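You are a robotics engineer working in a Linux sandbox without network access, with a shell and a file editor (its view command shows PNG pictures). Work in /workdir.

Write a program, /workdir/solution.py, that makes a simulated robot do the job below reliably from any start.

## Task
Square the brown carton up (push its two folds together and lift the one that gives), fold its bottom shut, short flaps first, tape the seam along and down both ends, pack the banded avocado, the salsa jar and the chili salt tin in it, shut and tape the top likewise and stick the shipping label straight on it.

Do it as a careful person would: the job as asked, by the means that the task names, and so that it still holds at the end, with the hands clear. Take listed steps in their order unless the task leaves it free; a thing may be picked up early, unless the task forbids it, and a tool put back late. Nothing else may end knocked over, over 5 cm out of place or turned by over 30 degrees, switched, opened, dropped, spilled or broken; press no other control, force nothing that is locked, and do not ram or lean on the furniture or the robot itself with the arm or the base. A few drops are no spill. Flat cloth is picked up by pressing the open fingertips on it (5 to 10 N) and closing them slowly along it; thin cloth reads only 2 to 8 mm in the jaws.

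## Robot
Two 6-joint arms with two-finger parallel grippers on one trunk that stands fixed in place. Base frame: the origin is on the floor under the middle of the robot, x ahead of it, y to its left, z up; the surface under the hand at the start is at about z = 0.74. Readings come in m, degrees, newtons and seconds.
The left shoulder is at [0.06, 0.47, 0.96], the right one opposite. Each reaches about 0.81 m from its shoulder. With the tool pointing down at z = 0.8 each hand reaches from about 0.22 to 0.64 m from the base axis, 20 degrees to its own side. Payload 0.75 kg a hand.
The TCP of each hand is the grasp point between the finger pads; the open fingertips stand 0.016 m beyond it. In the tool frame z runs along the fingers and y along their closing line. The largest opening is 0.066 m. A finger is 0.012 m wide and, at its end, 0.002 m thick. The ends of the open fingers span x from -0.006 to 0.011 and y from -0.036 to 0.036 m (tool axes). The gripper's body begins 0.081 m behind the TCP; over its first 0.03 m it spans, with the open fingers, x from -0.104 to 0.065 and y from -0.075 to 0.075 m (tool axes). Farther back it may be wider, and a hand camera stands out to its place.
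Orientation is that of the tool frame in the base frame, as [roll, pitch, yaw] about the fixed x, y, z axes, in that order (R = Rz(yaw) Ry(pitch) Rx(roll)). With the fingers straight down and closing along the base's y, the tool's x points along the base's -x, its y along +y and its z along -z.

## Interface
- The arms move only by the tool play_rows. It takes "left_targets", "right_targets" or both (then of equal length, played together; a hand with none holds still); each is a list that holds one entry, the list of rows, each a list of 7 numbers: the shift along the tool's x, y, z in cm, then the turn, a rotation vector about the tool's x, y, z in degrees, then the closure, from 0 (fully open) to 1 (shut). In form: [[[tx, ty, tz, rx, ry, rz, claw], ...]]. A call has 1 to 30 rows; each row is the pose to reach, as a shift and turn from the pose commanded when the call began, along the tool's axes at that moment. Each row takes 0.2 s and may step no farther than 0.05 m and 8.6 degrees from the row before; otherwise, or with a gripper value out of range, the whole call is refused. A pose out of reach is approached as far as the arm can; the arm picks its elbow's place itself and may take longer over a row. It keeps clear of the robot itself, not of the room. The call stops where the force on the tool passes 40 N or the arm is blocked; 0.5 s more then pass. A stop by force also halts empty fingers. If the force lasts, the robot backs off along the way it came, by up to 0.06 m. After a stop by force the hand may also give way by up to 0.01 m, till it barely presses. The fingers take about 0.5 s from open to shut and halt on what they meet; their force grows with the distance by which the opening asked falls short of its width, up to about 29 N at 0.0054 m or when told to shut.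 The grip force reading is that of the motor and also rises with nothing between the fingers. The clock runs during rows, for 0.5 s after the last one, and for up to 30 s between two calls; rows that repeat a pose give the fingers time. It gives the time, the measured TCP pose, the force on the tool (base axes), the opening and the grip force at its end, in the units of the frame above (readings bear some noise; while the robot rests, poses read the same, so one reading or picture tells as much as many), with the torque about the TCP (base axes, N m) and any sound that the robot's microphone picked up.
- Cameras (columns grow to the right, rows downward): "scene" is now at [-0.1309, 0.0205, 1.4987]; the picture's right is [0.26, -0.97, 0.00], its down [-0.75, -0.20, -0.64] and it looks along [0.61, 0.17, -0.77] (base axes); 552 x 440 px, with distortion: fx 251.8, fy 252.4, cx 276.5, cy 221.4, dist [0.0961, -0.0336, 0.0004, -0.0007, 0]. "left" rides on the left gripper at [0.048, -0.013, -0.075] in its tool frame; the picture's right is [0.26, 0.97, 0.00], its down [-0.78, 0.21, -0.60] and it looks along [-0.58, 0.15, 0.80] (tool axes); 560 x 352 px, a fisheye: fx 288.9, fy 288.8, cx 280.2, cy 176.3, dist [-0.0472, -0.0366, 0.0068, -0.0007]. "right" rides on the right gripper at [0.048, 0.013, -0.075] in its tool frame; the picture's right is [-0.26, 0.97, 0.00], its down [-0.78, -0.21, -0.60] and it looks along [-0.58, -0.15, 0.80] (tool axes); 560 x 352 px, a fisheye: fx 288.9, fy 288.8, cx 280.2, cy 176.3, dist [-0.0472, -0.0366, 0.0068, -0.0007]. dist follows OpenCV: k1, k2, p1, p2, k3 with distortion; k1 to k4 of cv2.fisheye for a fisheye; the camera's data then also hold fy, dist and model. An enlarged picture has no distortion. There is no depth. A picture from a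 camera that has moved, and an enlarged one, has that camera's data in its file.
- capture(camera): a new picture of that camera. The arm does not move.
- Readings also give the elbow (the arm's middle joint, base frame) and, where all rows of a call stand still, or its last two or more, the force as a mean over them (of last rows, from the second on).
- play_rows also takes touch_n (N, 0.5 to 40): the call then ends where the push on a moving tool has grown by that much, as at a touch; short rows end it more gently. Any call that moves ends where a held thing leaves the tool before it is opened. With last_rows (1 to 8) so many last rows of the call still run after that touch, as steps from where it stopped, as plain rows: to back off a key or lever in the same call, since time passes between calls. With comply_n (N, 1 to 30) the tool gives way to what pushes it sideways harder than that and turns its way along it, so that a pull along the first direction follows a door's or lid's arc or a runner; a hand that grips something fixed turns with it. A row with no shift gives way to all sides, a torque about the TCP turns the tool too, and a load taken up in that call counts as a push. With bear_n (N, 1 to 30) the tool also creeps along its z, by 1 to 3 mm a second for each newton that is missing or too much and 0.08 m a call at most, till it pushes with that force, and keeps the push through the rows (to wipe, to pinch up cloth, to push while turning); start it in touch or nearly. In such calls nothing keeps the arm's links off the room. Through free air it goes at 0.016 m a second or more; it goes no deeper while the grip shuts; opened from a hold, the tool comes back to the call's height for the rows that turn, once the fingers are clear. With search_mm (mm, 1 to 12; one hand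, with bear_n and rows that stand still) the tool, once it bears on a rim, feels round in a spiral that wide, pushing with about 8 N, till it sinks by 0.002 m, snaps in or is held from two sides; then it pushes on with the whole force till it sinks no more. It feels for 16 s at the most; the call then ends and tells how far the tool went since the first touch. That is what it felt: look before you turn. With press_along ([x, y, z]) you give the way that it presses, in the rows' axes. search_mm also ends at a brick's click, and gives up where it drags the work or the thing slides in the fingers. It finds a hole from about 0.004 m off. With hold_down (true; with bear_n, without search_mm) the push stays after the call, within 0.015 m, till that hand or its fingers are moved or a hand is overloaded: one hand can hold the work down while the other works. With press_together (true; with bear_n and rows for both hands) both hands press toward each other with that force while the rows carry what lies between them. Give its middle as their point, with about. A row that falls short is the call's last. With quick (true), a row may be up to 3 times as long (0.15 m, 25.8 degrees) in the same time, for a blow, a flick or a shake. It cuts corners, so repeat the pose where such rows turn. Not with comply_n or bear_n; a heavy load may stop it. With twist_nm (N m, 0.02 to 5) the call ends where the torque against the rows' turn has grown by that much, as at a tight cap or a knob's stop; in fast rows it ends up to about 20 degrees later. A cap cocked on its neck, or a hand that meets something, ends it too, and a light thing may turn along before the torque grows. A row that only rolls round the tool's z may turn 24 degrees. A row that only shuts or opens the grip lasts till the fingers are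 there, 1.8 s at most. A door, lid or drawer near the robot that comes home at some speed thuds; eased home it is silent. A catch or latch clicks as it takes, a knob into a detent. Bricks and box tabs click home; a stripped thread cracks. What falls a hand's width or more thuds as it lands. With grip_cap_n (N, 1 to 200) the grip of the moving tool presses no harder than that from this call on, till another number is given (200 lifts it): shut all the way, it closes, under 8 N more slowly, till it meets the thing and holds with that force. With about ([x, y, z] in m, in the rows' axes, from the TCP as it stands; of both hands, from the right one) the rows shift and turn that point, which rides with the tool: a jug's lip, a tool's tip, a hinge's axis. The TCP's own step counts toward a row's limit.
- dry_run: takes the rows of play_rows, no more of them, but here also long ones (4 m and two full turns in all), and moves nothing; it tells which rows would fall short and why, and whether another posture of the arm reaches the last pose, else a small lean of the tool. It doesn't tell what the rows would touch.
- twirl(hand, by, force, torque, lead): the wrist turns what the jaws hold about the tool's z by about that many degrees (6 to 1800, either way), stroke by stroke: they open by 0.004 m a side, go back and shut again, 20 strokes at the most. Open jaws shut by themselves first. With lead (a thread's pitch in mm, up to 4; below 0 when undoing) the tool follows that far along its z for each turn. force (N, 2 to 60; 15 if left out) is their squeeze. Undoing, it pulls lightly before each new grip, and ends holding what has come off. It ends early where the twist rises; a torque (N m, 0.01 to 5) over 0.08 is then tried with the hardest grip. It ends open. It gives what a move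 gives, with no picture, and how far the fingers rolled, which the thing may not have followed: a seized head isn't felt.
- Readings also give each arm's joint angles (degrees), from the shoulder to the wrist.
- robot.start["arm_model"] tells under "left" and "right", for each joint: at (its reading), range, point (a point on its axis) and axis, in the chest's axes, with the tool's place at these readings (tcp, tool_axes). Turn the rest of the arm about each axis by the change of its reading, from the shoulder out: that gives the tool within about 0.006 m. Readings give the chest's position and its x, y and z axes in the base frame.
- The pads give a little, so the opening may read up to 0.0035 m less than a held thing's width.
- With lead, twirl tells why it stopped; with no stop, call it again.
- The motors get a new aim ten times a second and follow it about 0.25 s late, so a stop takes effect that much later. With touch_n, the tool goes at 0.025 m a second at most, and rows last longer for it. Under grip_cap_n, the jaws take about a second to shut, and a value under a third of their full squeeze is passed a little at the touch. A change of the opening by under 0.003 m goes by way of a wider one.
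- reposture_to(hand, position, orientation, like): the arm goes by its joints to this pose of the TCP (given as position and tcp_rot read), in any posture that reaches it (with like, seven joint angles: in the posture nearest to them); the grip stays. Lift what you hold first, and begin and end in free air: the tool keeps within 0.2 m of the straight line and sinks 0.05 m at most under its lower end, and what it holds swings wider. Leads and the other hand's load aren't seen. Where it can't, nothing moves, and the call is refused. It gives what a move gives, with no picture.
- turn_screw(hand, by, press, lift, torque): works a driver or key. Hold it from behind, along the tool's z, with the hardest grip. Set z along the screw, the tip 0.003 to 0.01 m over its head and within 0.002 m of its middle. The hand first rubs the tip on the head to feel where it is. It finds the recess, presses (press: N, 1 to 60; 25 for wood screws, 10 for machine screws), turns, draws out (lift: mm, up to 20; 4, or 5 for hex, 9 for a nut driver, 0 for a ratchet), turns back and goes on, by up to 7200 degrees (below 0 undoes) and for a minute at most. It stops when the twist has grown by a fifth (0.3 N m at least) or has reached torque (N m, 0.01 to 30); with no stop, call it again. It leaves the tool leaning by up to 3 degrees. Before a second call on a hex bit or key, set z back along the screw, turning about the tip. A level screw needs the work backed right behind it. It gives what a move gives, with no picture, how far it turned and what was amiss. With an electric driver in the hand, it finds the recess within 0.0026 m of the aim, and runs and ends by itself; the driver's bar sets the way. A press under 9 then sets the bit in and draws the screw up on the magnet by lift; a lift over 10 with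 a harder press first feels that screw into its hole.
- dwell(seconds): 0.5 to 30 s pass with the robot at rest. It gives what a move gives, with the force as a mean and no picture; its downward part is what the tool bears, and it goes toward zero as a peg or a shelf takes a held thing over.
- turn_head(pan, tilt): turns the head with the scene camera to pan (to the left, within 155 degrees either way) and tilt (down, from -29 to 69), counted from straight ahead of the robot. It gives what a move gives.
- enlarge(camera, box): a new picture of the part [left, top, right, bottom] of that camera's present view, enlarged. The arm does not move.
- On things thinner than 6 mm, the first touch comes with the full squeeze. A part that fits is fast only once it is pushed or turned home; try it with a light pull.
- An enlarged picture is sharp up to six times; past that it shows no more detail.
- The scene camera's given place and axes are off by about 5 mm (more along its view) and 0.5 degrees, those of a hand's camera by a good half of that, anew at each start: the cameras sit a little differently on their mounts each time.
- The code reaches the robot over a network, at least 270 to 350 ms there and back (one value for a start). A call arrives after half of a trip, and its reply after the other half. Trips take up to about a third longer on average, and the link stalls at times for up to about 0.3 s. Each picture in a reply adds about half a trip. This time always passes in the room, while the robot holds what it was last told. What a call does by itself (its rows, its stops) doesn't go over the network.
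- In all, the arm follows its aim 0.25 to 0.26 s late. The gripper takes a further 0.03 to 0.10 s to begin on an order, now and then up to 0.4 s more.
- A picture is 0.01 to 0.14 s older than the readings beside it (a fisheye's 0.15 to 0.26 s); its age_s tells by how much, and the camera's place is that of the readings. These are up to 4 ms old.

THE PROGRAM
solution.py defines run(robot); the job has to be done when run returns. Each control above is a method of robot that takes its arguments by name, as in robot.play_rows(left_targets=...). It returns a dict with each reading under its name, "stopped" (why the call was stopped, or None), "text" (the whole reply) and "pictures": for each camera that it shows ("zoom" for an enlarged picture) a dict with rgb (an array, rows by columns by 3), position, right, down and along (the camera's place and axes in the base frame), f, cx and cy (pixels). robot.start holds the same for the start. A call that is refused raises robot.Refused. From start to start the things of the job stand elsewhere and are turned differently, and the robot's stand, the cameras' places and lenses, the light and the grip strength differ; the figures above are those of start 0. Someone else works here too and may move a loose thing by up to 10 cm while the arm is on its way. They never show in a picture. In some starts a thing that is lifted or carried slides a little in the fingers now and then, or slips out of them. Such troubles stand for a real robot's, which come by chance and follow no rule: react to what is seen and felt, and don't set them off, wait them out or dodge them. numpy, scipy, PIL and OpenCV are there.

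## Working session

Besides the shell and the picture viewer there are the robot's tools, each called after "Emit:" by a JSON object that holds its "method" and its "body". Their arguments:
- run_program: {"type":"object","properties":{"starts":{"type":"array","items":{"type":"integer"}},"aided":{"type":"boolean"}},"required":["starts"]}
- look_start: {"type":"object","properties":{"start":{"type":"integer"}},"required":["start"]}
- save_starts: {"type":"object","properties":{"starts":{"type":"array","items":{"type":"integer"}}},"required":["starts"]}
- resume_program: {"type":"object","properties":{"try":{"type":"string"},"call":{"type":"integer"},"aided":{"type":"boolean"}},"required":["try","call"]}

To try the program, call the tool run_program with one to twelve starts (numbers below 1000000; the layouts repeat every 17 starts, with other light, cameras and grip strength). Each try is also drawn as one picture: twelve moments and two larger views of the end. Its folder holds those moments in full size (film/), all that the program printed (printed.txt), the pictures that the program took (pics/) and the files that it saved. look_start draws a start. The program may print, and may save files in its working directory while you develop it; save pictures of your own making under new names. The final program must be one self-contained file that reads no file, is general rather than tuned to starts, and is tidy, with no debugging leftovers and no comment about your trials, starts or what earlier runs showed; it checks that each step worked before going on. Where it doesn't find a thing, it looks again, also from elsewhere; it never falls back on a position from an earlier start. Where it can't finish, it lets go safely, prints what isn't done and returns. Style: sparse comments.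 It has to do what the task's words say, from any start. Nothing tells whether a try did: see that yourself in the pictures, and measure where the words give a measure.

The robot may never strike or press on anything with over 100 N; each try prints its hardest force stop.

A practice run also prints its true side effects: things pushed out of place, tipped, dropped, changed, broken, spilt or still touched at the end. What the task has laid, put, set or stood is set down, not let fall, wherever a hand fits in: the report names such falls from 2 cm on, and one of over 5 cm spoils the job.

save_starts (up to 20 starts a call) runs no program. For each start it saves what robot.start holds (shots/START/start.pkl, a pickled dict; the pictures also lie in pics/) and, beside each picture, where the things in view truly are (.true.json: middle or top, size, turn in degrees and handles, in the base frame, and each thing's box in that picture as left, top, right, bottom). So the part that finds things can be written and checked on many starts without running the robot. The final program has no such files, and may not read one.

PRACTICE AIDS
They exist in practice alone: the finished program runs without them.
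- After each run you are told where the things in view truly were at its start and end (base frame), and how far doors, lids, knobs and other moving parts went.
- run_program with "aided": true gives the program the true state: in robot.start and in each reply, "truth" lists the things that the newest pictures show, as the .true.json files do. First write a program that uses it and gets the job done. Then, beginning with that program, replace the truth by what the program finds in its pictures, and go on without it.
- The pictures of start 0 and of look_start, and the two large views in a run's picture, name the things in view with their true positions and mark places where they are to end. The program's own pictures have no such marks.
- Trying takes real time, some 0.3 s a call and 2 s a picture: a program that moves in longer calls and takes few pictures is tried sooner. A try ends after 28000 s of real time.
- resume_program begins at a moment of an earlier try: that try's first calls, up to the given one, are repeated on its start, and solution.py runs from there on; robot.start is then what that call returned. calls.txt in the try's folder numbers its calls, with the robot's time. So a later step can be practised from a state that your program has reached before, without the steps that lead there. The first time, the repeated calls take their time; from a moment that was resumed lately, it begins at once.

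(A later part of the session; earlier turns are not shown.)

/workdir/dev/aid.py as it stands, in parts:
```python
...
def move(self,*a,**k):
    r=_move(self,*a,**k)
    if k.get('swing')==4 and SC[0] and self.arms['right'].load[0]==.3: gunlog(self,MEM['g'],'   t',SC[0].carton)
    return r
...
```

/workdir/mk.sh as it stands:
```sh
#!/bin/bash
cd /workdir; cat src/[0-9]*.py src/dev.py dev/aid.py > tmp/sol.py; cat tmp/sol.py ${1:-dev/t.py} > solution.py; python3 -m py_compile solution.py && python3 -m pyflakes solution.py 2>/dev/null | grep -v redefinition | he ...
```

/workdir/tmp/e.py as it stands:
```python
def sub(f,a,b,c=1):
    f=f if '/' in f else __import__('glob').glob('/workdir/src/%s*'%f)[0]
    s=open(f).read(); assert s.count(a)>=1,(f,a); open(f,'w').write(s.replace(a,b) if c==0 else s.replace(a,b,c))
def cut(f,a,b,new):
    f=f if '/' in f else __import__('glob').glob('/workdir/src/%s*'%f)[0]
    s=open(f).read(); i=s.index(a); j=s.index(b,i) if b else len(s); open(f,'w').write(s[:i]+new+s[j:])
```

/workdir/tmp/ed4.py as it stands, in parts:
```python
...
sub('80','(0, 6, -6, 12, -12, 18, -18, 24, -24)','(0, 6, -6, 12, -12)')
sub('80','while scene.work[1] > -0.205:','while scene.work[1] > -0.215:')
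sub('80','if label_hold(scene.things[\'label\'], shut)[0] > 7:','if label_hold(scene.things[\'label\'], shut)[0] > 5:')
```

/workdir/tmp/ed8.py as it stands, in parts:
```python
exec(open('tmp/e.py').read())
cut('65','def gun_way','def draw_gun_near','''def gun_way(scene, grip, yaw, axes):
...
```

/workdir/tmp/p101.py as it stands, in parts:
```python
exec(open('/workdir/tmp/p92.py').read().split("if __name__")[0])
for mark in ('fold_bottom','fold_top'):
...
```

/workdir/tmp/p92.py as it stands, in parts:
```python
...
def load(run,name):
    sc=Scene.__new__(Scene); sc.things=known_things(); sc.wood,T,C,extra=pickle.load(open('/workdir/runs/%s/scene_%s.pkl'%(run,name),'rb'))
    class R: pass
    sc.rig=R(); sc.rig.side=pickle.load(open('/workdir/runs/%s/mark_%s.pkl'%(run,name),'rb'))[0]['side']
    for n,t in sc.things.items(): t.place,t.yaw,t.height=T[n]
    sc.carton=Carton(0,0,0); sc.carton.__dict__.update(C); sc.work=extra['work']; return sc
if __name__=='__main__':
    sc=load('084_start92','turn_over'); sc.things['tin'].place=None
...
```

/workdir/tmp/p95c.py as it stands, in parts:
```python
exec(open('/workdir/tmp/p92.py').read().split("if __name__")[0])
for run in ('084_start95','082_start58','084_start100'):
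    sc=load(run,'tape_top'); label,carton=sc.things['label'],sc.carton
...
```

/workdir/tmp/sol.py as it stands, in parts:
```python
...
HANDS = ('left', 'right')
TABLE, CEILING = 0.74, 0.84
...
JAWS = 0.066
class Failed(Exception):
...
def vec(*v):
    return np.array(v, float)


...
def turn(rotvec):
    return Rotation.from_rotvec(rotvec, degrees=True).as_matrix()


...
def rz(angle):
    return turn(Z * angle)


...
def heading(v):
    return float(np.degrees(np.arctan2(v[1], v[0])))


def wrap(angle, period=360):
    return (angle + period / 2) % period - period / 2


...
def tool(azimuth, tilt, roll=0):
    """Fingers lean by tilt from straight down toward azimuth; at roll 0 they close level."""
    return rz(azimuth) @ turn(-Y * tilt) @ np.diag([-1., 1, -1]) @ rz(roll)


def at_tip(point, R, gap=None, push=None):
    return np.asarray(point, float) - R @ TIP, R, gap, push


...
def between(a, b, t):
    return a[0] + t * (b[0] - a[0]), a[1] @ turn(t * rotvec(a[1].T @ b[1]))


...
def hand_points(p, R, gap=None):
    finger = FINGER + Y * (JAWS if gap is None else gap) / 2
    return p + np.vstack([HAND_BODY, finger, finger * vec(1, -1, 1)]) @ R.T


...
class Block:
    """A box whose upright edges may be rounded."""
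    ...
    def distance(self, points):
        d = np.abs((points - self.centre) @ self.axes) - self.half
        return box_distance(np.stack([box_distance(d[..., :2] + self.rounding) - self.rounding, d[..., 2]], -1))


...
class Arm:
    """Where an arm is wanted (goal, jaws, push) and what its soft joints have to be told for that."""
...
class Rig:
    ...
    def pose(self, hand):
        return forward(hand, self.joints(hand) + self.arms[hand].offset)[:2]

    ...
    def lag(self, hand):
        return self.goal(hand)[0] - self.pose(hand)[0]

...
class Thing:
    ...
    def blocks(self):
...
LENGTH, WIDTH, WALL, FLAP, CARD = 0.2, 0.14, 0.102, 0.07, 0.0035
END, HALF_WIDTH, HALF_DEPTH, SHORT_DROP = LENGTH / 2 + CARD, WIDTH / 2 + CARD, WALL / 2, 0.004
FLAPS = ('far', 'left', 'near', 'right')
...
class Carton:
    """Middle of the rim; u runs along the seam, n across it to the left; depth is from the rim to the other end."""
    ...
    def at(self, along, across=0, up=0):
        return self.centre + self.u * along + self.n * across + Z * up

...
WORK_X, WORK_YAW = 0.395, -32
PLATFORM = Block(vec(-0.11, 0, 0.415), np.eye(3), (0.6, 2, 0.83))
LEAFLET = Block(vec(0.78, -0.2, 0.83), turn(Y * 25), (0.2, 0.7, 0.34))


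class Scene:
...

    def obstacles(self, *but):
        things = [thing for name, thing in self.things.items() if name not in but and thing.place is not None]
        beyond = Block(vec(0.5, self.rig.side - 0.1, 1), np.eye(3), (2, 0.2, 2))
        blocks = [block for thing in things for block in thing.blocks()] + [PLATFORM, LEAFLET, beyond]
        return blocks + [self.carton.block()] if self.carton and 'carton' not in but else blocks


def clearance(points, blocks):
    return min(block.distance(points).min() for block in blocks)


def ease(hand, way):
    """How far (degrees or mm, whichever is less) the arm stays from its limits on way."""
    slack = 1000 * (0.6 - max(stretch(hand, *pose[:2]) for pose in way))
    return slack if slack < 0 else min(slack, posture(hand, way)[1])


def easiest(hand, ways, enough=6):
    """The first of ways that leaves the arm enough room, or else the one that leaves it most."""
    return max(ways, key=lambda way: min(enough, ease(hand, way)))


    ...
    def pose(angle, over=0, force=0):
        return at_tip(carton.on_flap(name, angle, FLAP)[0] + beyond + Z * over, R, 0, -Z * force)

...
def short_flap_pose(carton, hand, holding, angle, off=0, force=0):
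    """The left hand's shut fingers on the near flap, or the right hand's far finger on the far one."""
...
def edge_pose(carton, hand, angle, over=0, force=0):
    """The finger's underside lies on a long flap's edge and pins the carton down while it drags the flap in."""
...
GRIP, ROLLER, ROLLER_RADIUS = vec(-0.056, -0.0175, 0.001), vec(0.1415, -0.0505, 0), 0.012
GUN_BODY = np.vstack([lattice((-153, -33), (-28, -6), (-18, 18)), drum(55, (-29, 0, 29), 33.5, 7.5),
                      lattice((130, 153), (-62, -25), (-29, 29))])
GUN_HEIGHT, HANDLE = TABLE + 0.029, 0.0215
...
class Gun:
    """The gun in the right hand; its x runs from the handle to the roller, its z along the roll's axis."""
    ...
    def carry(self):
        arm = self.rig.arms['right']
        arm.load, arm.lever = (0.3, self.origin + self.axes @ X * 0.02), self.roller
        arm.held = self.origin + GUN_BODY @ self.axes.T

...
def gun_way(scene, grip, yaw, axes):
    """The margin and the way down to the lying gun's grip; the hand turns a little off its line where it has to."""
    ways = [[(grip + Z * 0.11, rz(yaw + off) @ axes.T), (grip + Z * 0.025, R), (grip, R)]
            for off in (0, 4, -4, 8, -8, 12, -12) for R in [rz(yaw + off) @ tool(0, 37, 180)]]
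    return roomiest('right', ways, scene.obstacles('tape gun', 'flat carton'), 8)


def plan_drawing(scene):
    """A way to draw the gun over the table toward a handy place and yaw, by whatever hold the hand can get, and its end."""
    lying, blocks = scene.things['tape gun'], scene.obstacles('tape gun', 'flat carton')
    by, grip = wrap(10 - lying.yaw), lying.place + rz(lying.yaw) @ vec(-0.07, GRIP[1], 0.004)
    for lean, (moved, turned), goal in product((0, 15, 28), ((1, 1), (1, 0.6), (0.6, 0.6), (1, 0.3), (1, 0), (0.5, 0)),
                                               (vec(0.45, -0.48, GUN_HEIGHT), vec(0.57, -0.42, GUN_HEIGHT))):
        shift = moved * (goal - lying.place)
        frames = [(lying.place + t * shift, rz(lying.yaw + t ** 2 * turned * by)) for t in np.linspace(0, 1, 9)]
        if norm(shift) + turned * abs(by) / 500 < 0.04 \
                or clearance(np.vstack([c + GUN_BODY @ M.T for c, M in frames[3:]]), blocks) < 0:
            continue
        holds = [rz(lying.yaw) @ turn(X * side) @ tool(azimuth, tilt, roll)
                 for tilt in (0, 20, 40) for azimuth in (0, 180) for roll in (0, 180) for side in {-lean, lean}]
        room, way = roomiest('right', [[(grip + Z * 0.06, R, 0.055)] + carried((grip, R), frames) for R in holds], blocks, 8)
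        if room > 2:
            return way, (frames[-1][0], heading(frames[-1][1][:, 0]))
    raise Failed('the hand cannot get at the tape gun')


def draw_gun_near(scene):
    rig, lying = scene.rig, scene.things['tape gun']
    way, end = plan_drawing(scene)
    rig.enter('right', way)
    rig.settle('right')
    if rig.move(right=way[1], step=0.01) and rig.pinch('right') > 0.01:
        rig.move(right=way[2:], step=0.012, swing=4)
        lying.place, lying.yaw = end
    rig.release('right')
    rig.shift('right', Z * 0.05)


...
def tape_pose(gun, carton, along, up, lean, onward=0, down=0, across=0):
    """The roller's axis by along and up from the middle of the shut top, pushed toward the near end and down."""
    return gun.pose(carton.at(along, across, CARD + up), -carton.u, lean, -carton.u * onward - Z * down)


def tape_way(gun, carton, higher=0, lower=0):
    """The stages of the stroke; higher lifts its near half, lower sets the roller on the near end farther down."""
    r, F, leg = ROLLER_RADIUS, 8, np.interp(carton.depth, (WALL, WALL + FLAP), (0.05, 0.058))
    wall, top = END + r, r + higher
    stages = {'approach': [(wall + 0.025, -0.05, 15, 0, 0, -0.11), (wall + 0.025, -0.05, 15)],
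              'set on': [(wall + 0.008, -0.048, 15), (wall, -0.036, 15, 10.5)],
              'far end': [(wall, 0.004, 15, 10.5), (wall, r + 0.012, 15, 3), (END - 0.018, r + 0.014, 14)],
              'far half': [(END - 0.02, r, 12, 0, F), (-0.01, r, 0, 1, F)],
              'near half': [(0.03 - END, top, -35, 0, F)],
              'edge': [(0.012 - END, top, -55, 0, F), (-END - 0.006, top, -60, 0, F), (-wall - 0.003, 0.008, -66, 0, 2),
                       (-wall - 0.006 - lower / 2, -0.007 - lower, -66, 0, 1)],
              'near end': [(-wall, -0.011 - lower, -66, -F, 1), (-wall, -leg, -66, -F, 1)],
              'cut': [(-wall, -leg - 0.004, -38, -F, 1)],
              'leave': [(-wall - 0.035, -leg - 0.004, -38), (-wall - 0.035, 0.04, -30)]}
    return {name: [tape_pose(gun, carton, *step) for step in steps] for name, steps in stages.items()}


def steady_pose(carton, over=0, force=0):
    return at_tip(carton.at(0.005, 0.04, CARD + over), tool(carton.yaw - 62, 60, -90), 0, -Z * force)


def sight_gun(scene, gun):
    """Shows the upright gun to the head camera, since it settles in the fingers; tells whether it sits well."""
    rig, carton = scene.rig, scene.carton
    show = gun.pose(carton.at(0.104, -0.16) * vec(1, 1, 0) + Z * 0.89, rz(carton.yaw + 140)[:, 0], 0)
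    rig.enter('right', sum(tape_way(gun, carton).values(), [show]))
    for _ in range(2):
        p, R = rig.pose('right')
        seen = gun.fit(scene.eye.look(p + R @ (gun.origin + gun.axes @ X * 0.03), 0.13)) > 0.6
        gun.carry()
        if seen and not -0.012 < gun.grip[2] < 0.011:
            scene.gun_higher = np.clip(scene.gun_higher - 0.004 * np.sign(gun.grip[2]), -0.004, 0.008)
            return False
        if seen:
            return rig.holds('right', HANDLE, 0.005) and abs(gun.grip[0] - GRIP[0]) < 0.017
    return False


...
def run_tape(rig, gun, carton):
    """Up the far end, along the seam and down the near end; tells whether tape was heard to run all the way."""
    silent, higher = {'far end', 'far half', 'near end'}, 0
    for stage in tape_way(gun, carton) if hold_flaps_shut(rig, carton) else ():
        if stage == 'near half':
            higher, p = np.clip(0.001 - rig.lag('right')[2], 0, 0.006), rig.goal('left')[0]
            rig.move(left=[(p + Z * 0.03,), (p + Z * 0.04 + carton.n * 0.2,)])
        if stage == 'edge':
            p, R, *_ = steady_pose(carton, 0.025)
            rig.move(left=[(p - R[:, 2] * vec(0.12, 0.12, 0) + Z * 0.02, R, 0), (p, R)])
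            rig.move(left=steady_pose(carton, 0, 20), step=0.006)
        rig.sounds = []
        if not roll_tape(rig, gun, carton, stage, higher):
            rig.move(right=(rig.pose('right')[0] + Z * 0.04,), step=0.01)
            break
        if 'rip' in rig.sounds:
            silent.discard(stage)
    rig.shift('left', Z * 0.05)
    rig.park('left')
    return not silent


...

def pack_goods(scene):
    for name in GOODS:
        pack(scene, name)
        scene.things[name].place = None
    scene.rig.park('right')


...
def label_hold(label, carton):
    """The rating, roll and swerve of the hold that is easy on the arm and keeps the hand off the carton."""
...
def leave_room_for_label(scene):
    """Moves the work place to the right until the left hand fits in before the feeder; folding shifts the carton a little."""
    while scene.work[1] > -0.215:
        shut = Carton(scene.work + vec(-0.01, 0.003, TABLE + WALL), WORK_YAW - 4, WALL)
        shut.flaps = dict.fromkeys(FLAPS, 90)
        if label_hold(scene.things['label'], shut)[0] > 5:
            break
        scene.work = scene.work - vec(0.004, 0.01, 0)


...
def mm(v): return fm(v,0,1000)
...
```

```bash
cd /workdir && cat src/60_flaps.py src/70_flip.py; cat dev/aid.py | cut -c1-260; cat dryall.sh
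```

```text
# ---------------------------------------------------------------- the flaps

UNDERSIDE = vec(0.012, 0, -0.004)


def start_short_flap(rig, carton, name):
    """A finger's sloping back presses on the edge and draws the flap in, which also squares the walls."""
    R = tool(heading(-carton.hinge(name)[1]), 38, -90 if name == 'far' else 90)
    beyond = -carton.hinge(name)[1] * 0.019 - Z * 0.009

    def pose(angle, over=0, force=0):
        return at_tip(carton.on_flap(name, angle, FLAP)[0] + beyond + Z * over, R, 0, -Z * force)

    rig.enter('right', [pose(0, 0.02), pose(45)])
    rig.settle('right')
    rig.move(right=[pose(0, 0.003)] + [pose(a, 0, 6) for a in range(5, 46, 10)], step=0.008)
    rig.move(right=[pose(30, 0.004), pose(15, 0.015)], step=0.01)
    rig.rise('right')


def short_flap_pose(carton, hand, holding, angle, off=0, force=0):
    """The left hand's shut fingers on the near flap, or the right hand's far finger on the far one."""
    if hand == 'left':
        swerve = np.clip(carton.yaw + 35, 0, 12)
        point, normal = carton.on_flap('near', angle, 0.04 if holding else 0.044, off + 0.002)
        return at_tip(point, tool(carton.yaw - swerve, 47), 0, -normal * force)
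    point, normal = carton.on_flap('far', angle, 0.063 if holding else 0.048, off + 0.002)
    point = point - carton.u * JAWS / 2 - carton.n * (0.031 if holding else 0.012)
    return at_tip(point, tool(carton.yaw + 90, 3, 180), JAWS, -normal * force)


def press_short_flaps(rig, carton, holding):
    """Each hand folds one flap and takes the other's push; when holding, the right fingers end astride both edges."""
    first = dict(left=carton.flaps['near'], right=carton.flaps['far'])
    for h in HANDS:
        rig.enter(h, [short_flap_pose(carton, h, holding, a, off) for a, off in ((first[h], 0.012), (105, 0))])
    rig.settle(*HANDS)
    angles = np.linspace(min(first.values()), 104, 9)
    rig.move(**{h: [short_flap_pose(carton, h, holding, max(first[h], a * gain), 0, min(5, a / 18)) for a in angles]
                for h, gain in zip(HANDS, (1.04, 1))}, step=0.008)
    leaving = HANDS[:1] if holding else HANDS
    rig.call('dwell', seconds=0.5 if holding else 5)
    rig.move(**{h: [short_flap_pose(carton, h, holding, a, off) for a, off in ((85, 0.004), (60, 0.008), (45, 0.015))]
                for h in leaving}, step=0.01)
    carton.flaps.update(dict.fromkeys(('near', 'far'), 98 if holding else 64))
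    rig.park(*leaving)


def edge_pose(carton, hand, angle, over=0, force=0):
    """The finger's underside lies on a long flap's edge and pins the carton down while it drags the flap in."""
    point = carton.on_flap(hand, angle, FLAP)[0] + Z * over
    along, swerve = (-0.052, 25) if hand == 'left' else (0, 0)
    R = tool(heading(carton.hinge(hand)[1]) + swerve, np.interp(angle, (60, 90), (62, 57)))
    contact = UNDERSIDE + Z * np.interp(angle, (44, 90), (0, 0.026))
    return point + carton.u * along - R @ contact, R, 0, -Z * force


def fold_long_flap(rig, carton, hand, to, back=0):
    """back keeps the fingertips farther from the other flap's edge, on which they can wedge."""
    carton, first = copy.copy(carton), carton.flaps[hand]
    carton.centre = carton.centre - carton.hinge(hand)[1] * back
    rig.enter(hand, [edge_pose(carton, hand, first, 0.02)] + [edge_pose(carton, hand, a) for a in (0, 45, 90)])
    rig.settle(hand)
    rig.move(**{hand: [edge_pose(carton, hand, a, 0, 6) for a in np.linspace(first, to, 7)]}, step=0.007)


def leave_long_flap(rig, carton, hand):
    rig.call('dwell', seconds=12)
    rig.move(**{hand: [edge_pose(carton, hand, a, 0.004) for a in (75, 60, 45)] + [edge_pose(carton, hand, 40, 0.02)]},
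             step=0.008)
    rig.rise(hand)
    carton.flaps[hand] = 48


def fold_first_long_flap(scene):
    """The right hand keeps the short flaps down meanwhile, or the long one would jam on their edges."""
    rig, carton = scene.rig, scene.carton
    press_short_flaps(rig, carton, True)
    held = scene.fitted(carton, 0.008, 1, dict(near=60), dict(far=60)).lowest('near', 'far') > 80
    carton.flaps.update(dict.fromkeys(('near', 'far'), 86 if held else 60))
    if held:
        fold_long_flap(rig, carton, 'left', 58)
        rig.rise('right')
        rig.move(left=[edge_pose(carton, 'left', a, 0, 8) for a in (68, 79, 90)], step=0.007)
        leave_long_flap(rig, carton, 'left')


def slide_carton(rig, carton, place, yaw):
    """Takes the standing carton by its right long flap and draws it to a place."""
    point = carton.on_flap('right', carton.flaps['right'], 0.035, -CARD / 2)[0]
    goal = vec(*place[:2], carton.centre[2])
    grasp = at_tip(point, tool(carton.yaw, 10))
    way = carried(grasp, [(carton.centre, rz(carton.yaw)), (goal, rz(yaw))])
    rig.enter('right', [(grasp[0] + Z * 0.05, grasp[1], 0.04)] + way)
    rig.settle('right')
    rig.move(right=way[0], step=0.012)
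    if rig.pinch('right') > 0.001:
        rig.move(right=way[1], step=0.01, swing=2)
        rig.settle('right')
        carton.centre, carton.yaw = goal, yaw
    rig.release('right', 0.03)
    rig.park('right')


def hold_flaps_shut(rig, carton):
    R = tool(carton.yaw - 20, 45)
    rig.enter('left', [at_tip(carton.at(-0.06, 0, 0.065), R, JAWS), at_tip(carton.at(-0.06), R)])
    rig.settle('left')
    return rig.move(left=at_tip(carton.at(-0.06, 0, 0.007), R, JAWS, -Z * 15), step=0.006) and rig.lag('left')[2] > -0.012


def fold_flaps(scene):
    """Short flaps first; all four spring half way back until they are held and taped."""
    rig, carton = scene.rig, scene.carton
        before, astray = dict(carton.flaps), max(norm((carton.centre - scene.work)[:2]) / 0.02, abs(carton.yaw - WORK_YAW) / 8)
        if carton.lowest(*FLAPS) > 38:
            return
        if carton.flaps['left'] > 25:
            hand = 'right' if carton.flaps['left'] > 38 else 'left'
            fold_long_flap(rig, carton, hand, 90, 0.003 * (tried % 3) * (carton.flaps[hand] > 15))
            leave_long_flap(rig, carton, hand)
        elif astray > 1 + tried / 6 and carton.skew > -5:
            slide_carton(rig, carton, scene.work, WORK_YAW)
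        elif carton.lowest('near', 'far') < 45:
            press_short_flaps(rig, carton, False)
            carton.skew /= 2
        else:
            fold_first_long_flap(scene)
        rig.park(*HANDS)
        scene.measure(before)
    raise Failed('the flaps did not stay folded')


def fold_bottom(scene):
    for name in ('far', 'near'):
        start_short_flap(scene.rig, scene.carton, name)
        scene.rig.park('right')
        scene.carton.flaps[name], scene.carton.skew = 20, scene.carton.skew * 0.7
        scene.measure(skew=4)
    fold_flaps(scene)


def fold_top(scene):
    leave_room_for_label(scene)
    scene.measure()
    fold_flaps(scene)


# ---------------------------------------------------------------- turning the carton

def resting_height(angle, foot=HALF_DEPTH + FLAP):
    """Height of the walls' middle when the carton leans by angle from standing on an end that is foot below."""
    return TABLE + foot * cos(angle) + HALF_WIDTH * sin(angle)


def carried(grasp, frames):
    """The hand's poses while the thing that it holds goes through the frames (origin, axes)."""
    (p, R), (c0, M0) = grasp[:2], frames[0]
    return [(c + M @ M0.T @ (p - c0), M @ M0.T @ R) for c, M in frames]


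def carry_carton(scene, way, end, sink, **pace):
    """Carries the carton along way to rest as end; if it slips out it may have fallen back or on."""
    rig, start, (p0, R0) = scene.rig, scene.carton, scene.rig.goal('right')
    guesses = [end]
    if rig.gap('right') > 0.001 and rig.move(right=way, **pace):
        rig.shift('right', -Z * sink, step=0.004)
    else:
        p, R = rig.goal('right')
        guesses = [carton.placed(p + R @ R0.T @ (start.middle - p0), heading(R @ R0.T @ start.u)) for carton in (start, end)]
    rig.release('right', 0.02 if end.lying else 0.03)
    scene.expect(max(guesses, key=lambda carton: carton.block().top))
    if end.lying:
        rig.shift('right', scene.carton.u * 0.05, step=0.01)
    rig.park('right')
    seen = [carton for carton in guesses if scene.expect(carton) and scene.sees_carton(reach=0.022, skew=5)]
    if not seen:
        raise Failed('the carton was not found after it was set down')
    scene.expect(max(seen, key=lambda carton: carton.score))


def lay_way(carton, place, swerve):
    """Round the far end to the right long flap, then with the carton to its side."""
    start = carton.middle
    p, R, *_ = at_tip(carton.at(END - 0.025, -WIDTH / 2 - 0.0015) * vec(1, 1, 0) + Z * (TABLE + 0.028),
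                      tool(carton.yaw + 180, 57))
    frames = [(start, rz(carton.yaw))]
    for angle, part in ((4, 0), (12, 0.3), (25, 0.6), (45, 0.85), (60, 1), (75, 1), (90, 1)):
        c = (start + (place - start) * part) * vec(1, 1, 0) + Z * (resting_height(angle) + 0.012)
        frames.append((c, rz(carton.yaw + (-90 - carton.yaw) * part) @ turn(-X * angle)))
    before = p + R @ TIP - R[:, 2] * 0.042
    return [at_tip(before - carton.n * 0.06 + Z * 0.04, rz(-25) @ R, 0.024), at_tip(before, rz(-swerve) @ R)] \
        + carried((p, R), frames)


def lay_on_side(scene, place):
    """Takes the upturned carton by the end of a long flap on which it stands, and lays it down, mouth to the robot."""
    rig = scene.rig
    for _ in range(5):
        carton = scene.carton
        way = easiest('right', [lay_way(carton, place, swerve) for swerve in (0, 5, 10, 15)], 8)
        pin = [at_tip(carton.at(0, 0.03, CARD + over), tool(-85, 60, -90), 0, -Z * force) for over, force in ((0.02, 0), (0, 21))]
        rig.enter('left', pin)
        rig.move(left=pin[1], step=0.006)
        rig.enter('right', way)
        rig.move(right=way[1], step=0.015)
        rig.settle('right')
        rig.move(right=(*way[2], None, -carton.u * 3), step=0.006)
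        rig.shift('right', carton.u * np.clip(rig.lag('right') @ carton.u, -0.008, 0), -carton.u * 3)
        if rig.pinch('right') > 0.001 and norm(rig.pose('right')[0] - way[2][0]) < 0.012:
            rig.park('left')
            end = Carton(vec(place[0] - HALF_DEPTH, place[1], TABLE + HALF_WIDTH), -90, WALL + 0.001, lying=True)
            carry_carton(scene, way[3:], end, 0.012, step=0.015, swing=4)
        else:
            rig.release('right', 0.024)
            rig.move(right=way[1::-1], step=0.015)
            rig.park(*HANDS)
            scene.measure()
        if scene.carton.lying:
            return
    raise Failed('the carton could not be laid on its side')


def stand_way(centre, yaw, place, foot, facing=WORK_YAW):
    """For the carton on its side: takes the upper flap that points to the robot and swings it upright."""
    u, v = rz(yaw)[:, 0], rz(yaw)[:, 1]
    hinge, way = centre - v * HALF_DEPTH + Z * (HALF_WIDTH - 0.002), []
    for angle in range(0, 91, 15):
        part, swing = min(1, angle / 30), rz((facing - yaw) * max(0, angle - 30) / 60)
        c = (centre + (place - centre) * part) * vec(1, 1, 0) + Z * (resting_height(90 - angle, foot) + 0.02 * part)
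        R = tool(yaw + 90, 66 * (1 - angle / 90), -90)
        way.append(at_tip(c + swing @ (turn(-u * angle) @ (hinge - centre) - R[:, 2] * 0.025), swing @ R)[:2])
    return way


def stand_up(scene, place):
    """Stands the lying carton up at a place, with the end that faced the robot on top."""
    rig = scene.rig
    for _ in range(4):
        carton = scene.carton
        facing = WORK_YAW - np.clip(0.3 * carton.skew, -4, 0)
        way = stand_way(carton.middle, carton.yaw, place, carton.depth - HALF_DEPTH, facing)
        p, R = way[0]
        rig.enter('right', [(p - carton.n * 0.065 - Z * 0.004, R, JAWS)] + way)
        rig.move(right=(p - Z * 0.004,))
        rig.move(right=(p, R, 0), rows=5)
        rig.move(right=(), rows=2)
        if rig.gap('right') > 0.001:
            end = Carton(place + Z * (TABLE + carton.depth), facing, carton.depth)
            end.skew = carton.skew - 5 * (carton.depth > WALL + 0.01)
            carry_carton(scene, way[1:], end, 0.017)
        else:
            rig.release('right')
            rig.shift('right', -carton.n * 0.065)
            rig.park('right')
            scene.measure(reach=0.025, skew=4)
        if not scene.carton.lying:
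            return
    raise Failed('the carton could not be stood up')


def turn_bottom_up(scene):
    stand_up(scene, scene.work)


def turn_over(scene):
    """Leaves the carton on its taped bottom, far enough from the tray for the right hand to work in between."""
    lay_on_side(scene, vec(WORK_X, min(scene.work[1] - 0.01, -0.18), 0))
    stand_up(scene, vec(WORK_X, min(scene.work[1], scene.things['tray'].place[1] - 0.36), 0))
def after(owner,name,f):
    get=(lambda:globals()[name]) if owner is None else (lambda:getattr(owner,name)); old=get()
    def new(*a,**k):
        r=old(*a,**k); f(r,*a,**k); return r
    new.__name__=name
    if owner is None: globals()[name]=new
    else: setattr(owner,name,new)
def lf(r,sc,name,near,reach):
    t=sc.things[name]; T=tr(TN[name]); e=''
    if r and T and not DRY:
        y=T['yaw']+90*(name=='label'); e='err'+mm(t.place[:2]-vec(*T['centre'][:2])-rz(y)[:2,0]*{'avocado':-.0055,'flat carton':.07}.get(name,0))+' y%+.0f'%wrap(t.yaw-y,t.period)
    log('  look',name,*((mm(t.place),'y%.0f'%t.yaw,'%.2f'%t.score,e) if r else ('NO',)))
after(Scene,'look_for',lf)
after(Carton,'fit',lambda r,k,*a:klog(k))
after(Gun,'fit',lambda r,g,*a:gunlog(g.rig,g,'  gunfit %.2f b%.0f %s'%(r,np.degrees(np.arccos(-g.axes[2,2])),mm(-g.axes.T@g.origin))))
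after(None,'plan_squaring',lambda r,*a:log('  plan %.0f'%r[0],r[1] is not None and mm(r[1]),r[2]))
after(None,'lift_fold',lambda r,rig,f,y,A,*a:brief(rig,'  lift%d'%A[-1]))
after(Rig,'feel',lambda r,rig,h,*a,**k:brief(rig,'  feel %s'%r,[h]))
after(Rig,'pinch',lambda r,rig,h:brief(rig,'  pinch %.1f'%(1000*r),[h]))
after(Rig,'release',lambda r,rig,h,*a:brief(rig,'  release',[h]))
for n in('overbend','start_short_flap','press_short_flaps','close_in','fold_long_flap','hold_flaps_shut','slide_carton','drag'): after(None,n,lambda r,rig,*a,n=n:brief(rig,'  '+n))
for n in('run_tape','tape_shows','pick_up','lower','sight_gun','open_flat'): after(None,n,lambda r,*a,n=n:log('  '+n,r))
after(None,'lower_into_carton',lambda r,sc,n,*a:glog('in',n,sc.carton))
def lseat(r,view,p,R,sw):
    t=tr('shipping label'); a=(R@turn(Y*r[1]).T)[:,2]
    log('  seat %.2f sw%.0f->%.1f'%(r[0],sw,r[1]),mm(r[2]),'yaw %.1f'%heading(a),t and (mm(t['centre']),t['yaw']+90,t['tilt']),'gap',SC[0].rig.gap('left'))
after(None,'label_seat',lseat)
after(None,'fetch_gun',lambda r,*a:MEM.update(g=r))
after(Scene,'lost',lambda r,sc,n,s:glog('SLIP',n))
_move=Rig.move
def move(self,*a,**k):
    r=_move(self,*a,**k)
    if k.get('swing')==4 and SC[0] and self.arms['right'].load[0]==.3: gunlog(self,MEM['g'],'   t',SC[0].carton)
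    return r
Rig.move=move
NAMES=[s.__name__ for _,s in STEPS]
def job(robot,res=None,upto=None):
    sc=None
    try:
        if res: sc=sresume(robot,*res); first=NAMES.index(res[1])+1 if res[1] in NAMES else 0
        else: sc=set_up(robot); first=0; log([a.offset.round(1) for a in sc.rig.arms.values()],sc.eye.correction,sc.rig.side); smark('cal',sc)
        SC[0]=sc
        for i,n in list(enumerate(NAMES))[first:]:
            MEM['step']=n; globals()[n](sc)
            if PICS: shot(sc.eye,'%d'%i,sc.carton.block().centre,.17)
            smark(n,sc)
            if n==upto: break
        else: log('ALL DONE'); return sc
    except Exception as e:
        log('FAILED',MEM.get('step'),repr(e),'' if isinstance(e,Failed) else traceback.format_exc())
        if sc: shot(sc.eye,'fail',vec(.42,-.17,.8),.3); brief(sc.rig); stand_down(sc.rig)
    if sc: away(sc.rig)
    return sc
#!/bin/bash
cd /workdir; ./mk.sh; L=${@:-$(seq 0 16)}; echo $L | tr ' ' '\n' | xargs -P2 -n1 sh -c 'python3 dry.py $0 > tmp/dry_$0.txt 2>&1'; for i in $L; do cat tmp/dry_$i.txt; done | cut -c1-220 | sed 's/commands<//'
```

```bash
cd /workdir && cat > tmp/p102.py <<'E'
exec(open('/workdir/tmp/p92.py').read().split("if __name__")[0])
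from scipy.spatial import cKDTree
import glob
sc=load('084_start95','fold_top'); k=sc.carton; sc.rig.arms={h:Arm(h) for h in HANDS}
print(mm(k.centre),k.yaw,mm(sc.work))
gun=Gun(sc.rig); gun.carry(); arm=sc.rig.arms['right']
def sw(carton,swing,n,tilt,al=0.005):
    p,R,*_=at_tip(carton.at(al,n,CARD+0.025),tool(carton.yaw-swing,tilt,-90))
    return [(p - R[:, 2] * vec(0.12, 0.12, 0) + Z * 0.02, R, 0), (p, R,0),(p-Z*.025,R,0)]
opts=[(62,.04,60),(55,.04,60),(55,.05,60),(48,.05,60),(48,.057,60),(40,.057,60),(55,.055,68)]
way=tape_way(gun,k); ps=sum([way[s] for s in ('near half','edge','near end','cut','leave')],[])
ps=[between(a,b,t) for a,b in zip(ps,ps[1:]) for t in (0,.25,.5,.75)]
T=cKDTree(np.vstack([np.vstack([hand_points(p,R,.02),p+arm.held@R.T]) for p,R in ps]))
for o in opts:
    w=sw(k,*o); print(o,'clear %.0f'%(1000*T.query(np.vstack([hand_points(*x) for x in w]))[0].min()))
for pos,yaw in (((.395,-.17),-32),((.379,-.21),-36),((.392,-.243),-32),((.392,-.243),-40),((.41,-.25),-36),((.41,-.27),-36)):
    k.centre=vec(*pos,k.centre[2]); k.yaw=yaw
    R=tool(k.yaw-20,45)
    print(pos,yaw,'steady',[round(ease('left',sw(k,*o))) for o in opts],'hold',round(ease('left',[at_tip(k.at(-0.06, 0, 0.065), R, JAWS), at_tip(k.at(-0.06), R)])),
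      'label',[round(x) for x in label_hold(sc.things['label'],k)],'edge',round(ease('left',[edge_pose(k,'left',a) for a in (0,45,90)])),'short',round(ease('left',[short_flap_pose(k,'left',True,a) for a in (0,50,105)])),'tape',round(ease('right',sum(tape_way(gun,k).values(),[]))))
seen=set()
for f in sorted(glob.glob('/workdir/runs/08[234]_*/scene_pack_goods.pkl'))[::-1]:
    run=f.split('/')[-2]; L=int(run.split('start')[1])%17
    if L in seen: continue
    seen.add(L); sc=load(run,'pack_goods'); w=sc.work.copy(); leave_room_for_label(sc); r=[]
    for y in (-.17,-.18,-.19,-.2,-.21,-.22):
        shut = Carton(vec(.395+.4*(y+.17),y,0) + vec(-0.01, 0.003, TABLE + WALL), WORK_YAW - 4, WALL); shut.flaps = dict.fromkeys(FLAPS, 90); r.append(round(label_hold(sc.things['label'], shut)[0]))
    print(L,mm(sc.carton.centre[:2]),mm(w[:2]),mm(sc.work[:2]),r)
E
python3 tmp/p102.py; cat runs/086_start112/printed.txt; ls runs/086_start112
```

```text
(384,-167,843) -37.178901372232346 (395,-170,0)
(62, 0.04, 60) clear 36
(55, 0.04, 60) clear 26
(55, 0.05, 60) clear 36
(48, 0.05, 60) clear 26
(48, 0.057, 60) clear 33
(40, 0.057, 60) clear 21
(55, 0.055, 68) clear 47
(0.395, -0.17) -32 steady [11, 15, 16, 18, 19, 21, 15] hold 25 label [-36, -90, 12] edge 20 short 20 tape 36
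(0.379, -0.21) -36 steady [-1, 6, 7, 11, 12, 15, 8] hold 19 label [-11, -90, 12] edge 13 short 12 tape 38
(0.392, -0.243) -32 steady [-21, -7, -3, 3, 4, 7, 1] hold -3 label [3, -90, 6] edge 2 short -14 tape 36
(0.392, -0.243) -40 steady [-46, -29, -27, -12, -11, 1, -17] hold 7 label [-4, -90, 0] edge -15 short 0 tape 38
(0.41, -0.25) -36 steady [-50, -34, -31, -18, -16, -4, -20] hold -10 label [-3, -90, 6] edge -22 short -21 tape 37
(0.41, -0.27) -36 steady [-66, -50, -47, -34, -32, -20, -36] hold -28 label [-13, -90, 12] edge -38 short -40 tape 36
13 (400,-247) (395,-170) (395,-170) [8, 8, 8, 8, 8, 8]
12 (400,-285) (395,-170) (395,-170) [8, 8, 8, 8, 8, 8]
11 (413,-170) (395,-170) (395,-170) [8, 8, 8, 8, 8, 8]
10 (403,-253) (395,-170) (375,-220) [-9, -6, -2, 1, 3, 5]
9 (405,-271) (395,-170) (395,-170) [8, 8, 8, 8, 8, 8]
8 (400,-272) (395,-170) (395,-170) [8, 8, 8, 8, 8, 8]
6 (399,-221) (395,-170) (395,-170) [8, 8, 8, 8, 8, 8]
0 (407,-167) (395,-170) (395,-170) [8, 8, 8, 8, 8, 8]
16 (392,-199) (395,-170) (395,-170) [8, 8, 8, 8, 8, 8]
15 (404,-261) (395,-170) (391,-180) [0, 7, 8, 8, 8, 8]
5 (408,-300) (395,-170) (395,-170) [8, 8, 8, 8, 8, 8]
4 (405,-201) (395,-170) (395,-170) [8, 8, 8, 8, 8, 8]
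3 (387,-161) (395,-170) (395,-170) [8, 8, 8, 8, 8, 8]
1 (393,-308) (383,-200) (383,-200) [8, 8, 8, 8, 8, 8]
14 (397,-167) (395,-170) (395,-170) [8, 8, 8, 8, 8, 8]
7 (399,-267) (395,-170) (383,-200) [-2, 1, 5, 8, 8, 8]
Stopped, since the left hand cannot reach [ 0.42 -0.2   0.88]. Not done: taping the top, sticking the label on
calls.txt
film
film.png
pics
printed.txt
solution.py
```

```bash
cd /workdir && cat > tmp/ed1.py <<'E'
exec(open('tmp/e.py').read())
cut('65','def tape_way(','def sight_gun(','''def tape_way(gun, carton, higher=0, lower=0):
    """The stages of the stroke; higher lifts its near half, lower sets the roller on the near end farther down."""
    r, F, leg = ROLLER_RADIUS, 8, np.interp(carton.depth, (WALL, WALL + FLAP), (0.05, 0.058))
    wall, top, under = END + r, r + higher, 0.6 * higher - lower
    stages = {'approach': [(wall + 0.025, -0.05, 15, 0, 0, -0.11), (wall + 0.025, -0.05, 15)],
              'set on': [(wall + 0.008, -0.048, 15), (wall, -0.036, 15, 10.5)],
              'far end': [(wall, 0.004, 15, 10.5), (wall, r + 0.012, 15, 3), (END - 0.018, r + 0.014, 14)],
              'far half': [(END - 0.02, r, 12, 0, F), (-0.01, r, 0, 1, F)],
              'near half': [(0.03 - END, top + 0.001, -35, 0, F)],
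              'edge': [(0.012 - END, top, -55, 0, F), (-END - 0.009, top - 0.001, -60, 0, F),
                       (-wall - 0.004, top - 0.006, -66, 0, 3), (-wall - 0.006 - lower / 2, under - 0.007, -66, 0, 1)],
              'near end': [(-wall, under - 0.011, -66, -F, 1), (-wall, -leg, -66, -F, 1)],
              'cut': [(-wall, -leg - 0.004, -38, -F, 1)],
              'leave': [(-wall - 0.035, -leg - 0.004, -38), (-wall - 0.035, 0.04, -30)]}
    return {name: [tape_pose(gun, carton, *step) for step in steps] for name, steps in stages.items()}


def steady_way(carton):
    """The left hand's way in from the side to press on the top, clear of the gun."""
    ways = []
    for swerve, across in ((62, 0.04), (55, 0.05), (48, 0.057), (40, 0.06)):
        p, R, *_ = at_tip(carton.at(0.005, across, CARD), tool(carton.yaw - swerve, 60, -90))
        ways.append([(p - R[:, 2] * vec(0.12, 0.12, 0) + Z * 0.045, R, 0), (p + Z * 0.025, R), (p, R, 0, -Z * 20)])
    return easiest('left', ways, 8)


''')
sub('65','''            higher, p = np.clip(0.001 - rig.lag('right')[2], 0, 0.006), rig.goal('left')[0]
            rig.move(left=[(p + Z * 0.03,), (p + Z * 0.04 + carton.n * 0.2,)])
        if stage == 'edge':
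            p, R, *_ = steady_pose(carton, 0.025)
            rig.move(left=[(p - R[:, 2] * vec(0.12, 0.12, 0) + Z * 0.02, R, 0), (p, R)])
            rig.move(left=steady_pose(carton, 0, 20), step=0.006)
''','''            p, R = rig.pose('right')
            higher = np.clip((p + R @ gun.roller - carton.at(0, 0, CARD + ROLLER_RADIUS - 0.001))[2], -0.001, 0.006)
            p = rig.goal('left')[0]
            rig.move(left=[(p + Z * 0.03,), (p + Z * 0.04 + carton.n * 0.2,)])
        if stage == 'edge':
            *coming, pressing = steady_way(carton)
            rig.move(left=coming)
            rig.move(left=pressing, step=0.006)
''')
sub('80','while scene.work[1] > -0.215:','while scene.work[1] > -0.205:')
E
python3 tmp/ed1.py; ./mk.sh; grep -n "steady_pose" -r src dev/aid.py dry.py; cat runs/086_start104/printed.txt; cat > tmp/p103.py <<'E'
exec(open('/workdir/tmp/p92.py').read().split("if __name__")[0])
import glob
AX=tool(0,52,180).T
f=[f for f in sorted(glob.glob('/workdir/runs/08[0-5]_*/scene_fold_bottom.pkl')) if int(f.split('/')[-2].split('start')[1])%17==2]; print(f)
sc=load(f[-1].split('/')[-2],'fold_bottom'); g=sc.things['tape gun']; print(mm(g.place),g.yaw,sc.rig.side)
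g.place,g.yaw=vec(.607,-.492,.769),102
lying=g; blocks=sc.obstacles('tape gun','flat carton')
print('gun_way',gun_way(sc,g.place+rz(g.yaw)@GRIP,g.yaw,AX)[0])
print('body',[round(1000*b.distance(g.place+GUN_BODY@rz(g.yaw).T).min()) for b in blocks])
by, grip = wrap(10 - lying.yaw), lying.place + rz(lying.yaw) @ vec(-0.07, GRIP[1], 0.004); print(mm(grip))
for (moved, turned), goal in product(((1, 1), (1, 0.6), (0.6, 0.6), (1, 0.3), (1, 0), (0.5, 0)),(vec(0.45, -0.48, GUN_HEIGHT), vec(0.57, -0.42, GUN_HEIGHT))):
    shift = moved * (goal - lying.place)
    frames = [(lying.place + t * shift, rz(lying.yaw + t ** 2 * turned * by)) for t in np.linspace(0, 1, 9)]
    print(moved,turned,mm(goal),[round(1000*b.distance(np.vstack([c + GUN_BODY @ M.T for c, M in frames[3:]])).min()) for b in blocks])
for tilt in (0,20,40):
  for az in (0,180):
    for roll in (0,180):
      for side in (0,15,-15,28,-28):
        R=rz(lying.yaw) @ turn(X * side) @ tool(az, tilt, roll); w=[(grip+Z*.06,R,.055),(grip,R)]
        print(tilt,az,roll,side,round(ease('right',w)),[round(1000*b.distance(np.vstack([hand_points(*p) for p in w])).min()) for b in blocks[-4:]]) if ease('right',w)>-5 else 0
E
python3 tmp/p103.py
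```

```text
Stopped, since the hand cannot get at the tape gun. Not done: taping the top, sticking the label on
['/workdir/runs/083_start87/scene_fold_bottom.pkl']
(440,-617,769) 5 -0.7323529411764707
gun_way -23.93935696702637
body [458, 552, 585, 587, 587, 600, 584, 501, 419, 390, 348, -18, 92, 171]
(639,-557,773)
1 1 (450,-480,769) [450, 541, 574, 579, 579, 591, 576, 492, 424, 396, 110, -6, 91, 135]
1 1 (570,-420,769) [441, 538, 570, 569, 569, 583, 566, 485, 401, 371, 230, -87, 114, 153]
1 0.6 (450,-480,769) [445, 534, 568, 575, 574, 586, 571, 486, 419, 391, 160, 25, 92, 123]
1 0.6 (570,-420,769) [432, 530, 562, 560, 560, 574, 557, 476, 390, 361, 280, -76, 115, 137]
0.6 0.6 (450,-480,769) [452, 544, 578, 582, 581, 593, 578, 495, 421, 392, 222, -32, 89, 149]
0.6 0.6 (570,-420,769) [446, 543, 575, 575, 575, 589, 572, 490, 408, 378, 294, -85, 104, 164]
1 0.3 (450,-480,769) [438, 521, 556, 567, 567, 577, 564, 477, 416, 389, 207, 33, 94, 103]
1 0.3 (570,-420,769) [413, 512, 544, 541, 541, 555, 538, 458, 369, 340, 327, -39, 117, 122]
1 0 (450,-480,769) [421, 496, 532, 548, 548, 556, 545, 457, 414, 387, 191, 35, 96, 50]
1 0 (570,-420,769) [379, 471, 504, 508, 508, 520, 505, 421, 346, 318, 311, -5, 119, 100]
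0.5 0 (450,-480,769) [435, 519, 555, 564, 564, 575, 561, 476, 414, 387, 269, 9, 94, 103]
0.5 0 (570,-420,769) [418, 511, 545, 548, 547, 560, 544, 461, 382, 353, 329, -12, 105, 136]
0 0 0 0 7 [371, -27, 107, 240]
0 0 0 -15 19 [348, -13, 103, 224]
0 0 0 -28 24 [333, -12, 99, 215]
0 0 180 0 7 [371, -27, 64, 279]
0 0 180 -15 19 [348, -15, 56, 271]
0 0 180 -28 24 [333, -12, 51, 265]
0 180 0 0 7 [371, -27, 64, 279]
0 180 0 -15 19 [348, -15, 56, 271]
0 180 0 -28 24 [333, -12, 51, 265]
0 180 180 0 7 [371, -27, 107, 240]
0 180 180 -15 19 [348, -13, 103, 224]
0 180 180 -28 24 [333, -12, 99, 215]
20 0 0 -15 10 [356, -9, 64, 261]
20 0 0 -28 17 [341, -8, 57, 254]
20 0 180 -15 10 [356, -14, 19, 295]
20 0 180 -28 17 [341, -14, 15, 290]
20 180 0 0 12 [365, -31, 101, 244]
20 180 0 -15 22 [344, -19, 94, 229]
20 180 0 -28 26 [330, -15, 89, 222]
20 180 180 0 12 [365, -31, 133, 206]
20 180 180 -15 22 [344, -17, 128, 193]
20 180 180 -28 26 [330, -15, 125, 185]
40 0 0 -28 2 [353, -12, 11, 298]
40 0 180 -28 2 [353, -17, -1, 319]
40 180 0 0 11 [358, -35, 147, 199]
40 180 0 15 -1 [375, -51, 154, 219]
40 180 0 -15 18 [344, -21, 139, 185]
40 180 0 -28 21 [330, -19, 133, 177]
40 180 180 0 11 [358, -35, 151, 188]
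40 180 180 15 -1 [375, -51, 151, 194]
40 180 180 -15 18 [344, -21, 152, 183]
40 180 180 -28 21 [330, -18, 153, 177]
```

```bash
cd /workdir && python3 - <<'E'
import json,glob
for s in range(17):
    f=glob.glob('shots/%d/pics/*scene*.true.json'%s)+glob.glob('shots/%d/*scene*.true.json'%s)
    if not f: continue
    T=json.load(open(f[0])); T=T if isinstance(T,list) else T.get('things',T)
    for t in T:
        if 'leaf' in t['name'] or 'instr' in t['name']: print(s,{k:v for k,v in t.items() if k not in('box','handles')})
    if s==0: print([t['name'] for t in T])
E
```

```text
['brown carton', 'banded avocado', 'brown carton inside', 'salsa jar', 'chili salt tin', 'shipping label', 'brown carton left wall', 'brown carton left bottom flap', 'brown carton front bottom flap', 'brown carton left top flap', 'brown carton front top flap', 'brown carton back wall', 'brown carton back bottom flap', 'brown carton back top flap', 'goods tray', 'label feeder']
```

```bash
cd /workdir && cat > tmp/ed2.py <<'E'
exec(open('tmp/e.py').read())
sub('50','''LEAFLET = Block(vec(0.78, -0.2, 0.83), turn(Y * 25), (0.2, 0.7, 0.34))
''','')
sub('50','''    def obstacles(self, *but):
''','''    def obstacles(self, *but, back=0):
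        """The leaflet's block covers the whole strip in which it may stand; back gives up so much of that."""
''')
sub('50','''        blocks = [block for thing in things for block in thing.blocks()] + [PLATFORM, LEAFLET, beyond]
''','''        leaflet = Block(vec(0.78 + back, -0.2, 0.83), turn(Y * 25), (0.2, 0.7, 0.34))
        blocks = [block for thing in things for block in thing.blocks()] + [PLATFORM, leaflet, beyond]
''')
sub('65','''def plan_drawing(scene):''','''def plan_drawing(scene, back):''')
sub('65','''    lying, blocks = scene.things['tape gun'], scene.obstacles('tape gun', 'flat carton')
''','''    lying, blocks = scene.things['tape gun'], scene.obstacles('tape gun', 'flat carton', back=back)
''')
sub('65','''            return way, (frames[-1][0], heading(frames[-1][1][:, 0]))
    raise Failed('the hand cannot get at the tape gun')
''','''            return way, (frames[-1][0], heading(frames[-1][1][:, 0]))
    if back > 0.06:
        raise Failed('the hand cannot get at the tape gun')
    return plan_drawing(scene, back + 0.035)
''')
sub('65','way, end = plan_drawing(scene)','way, end = plan_drawing(scene, 0)')
E
python3 tmp/ed2.py; grep -n LEAFLET -r src dry.py dev/aid.py; ./mk.sh; cat > tmp/p104.py <<'E'
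exec(open('/workdir/tmp/p92.py').read().split("if __name__")[0])
import sys
AX=tool(0,52,180).T
def gw(sc,place,yaw): return gun_way(sc,place+rz(yaw)@GRIP,yaw,AX)[0]
def trial(sc,p,yaw):
    g=sc.things['tape gun']; g.place,g.yaw=p,yaw
    for k in range(5):
        if gw(sc,g.place,g.yaw)>=0: return k
        try: w,(g.place,g.yaw)=plan_drawing(sc,0)
        except Failed: return -1
    return -2
sc=load('083_start87',sys.argv[1]); t0=time.time()
print('104',trial(sc,vec(.607,-.492,.769),102),time.time()-t0)
rnd=np.random.default_rng(1); res=[]; t0=time.time()
while len(res)<40:
    p=vec(rnd.uniform(.28,.64),rnd.uniform(-.66,-.2),.769); yaw=rnd.uniform(-180,180)
    if clearance(p+GUN_BODY@rz(yaw).T,sc.obstacles('tape gun','flat carton',back=.04))<0: continue
    res.append((trial(sc,p,yaw),mm(p[:2]),round(yaw)))
print(np.unique([r[0] for r in res],return_counts=True),time.time()-t0); print([r for r in res if r[0]<0])
E
python3 tmp/p104.py fold_bottom & python3 tmp/p104.py fold_top; wait
```

```text
104 1 5.200974702835083
(array([-1,  0,  1]), array([ 1, 21, 18])) 23.492287635803223
[(-1, '(435,-345)', -124)]
Traceback (most recent call last):
  File "/workdir/tmp/p104.py", line 12, in <module>
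    sc=load('083_start87',sys.argv[1]); t0=time.time()
  File "<string>", line 4, in load
FileNotFoundError: [Errno 2] No such file or directory: '/workdir/runs/083_start87/scene_fold_top.pkl'
```

```bash
cd /workdir && ./dryall.sh 10 7 | grep -v "other 8\|other 1[012]\|leaflet" | tail -20; echo "def run(robot): job(robot, upto='tape_bottom')" > dev/t2.py; ./mk.sh dev/t2.py
```

```text
10 | calls | 354 | 17s |   plan 10 (350,-270,750) -0.03 |   plan 10 (350,-270,750) -0.03
     fold_top left other 9 press_short_flaps<fold_first_long_flap<fold_flaps<fold_top
     stick_label left posture 2 enter<take_label<stick_label
7 | calls | 356 | 27s |   plan 10 (350,-280,750) -0.03 |   plan 10 (350,-280,750) -0.03
```

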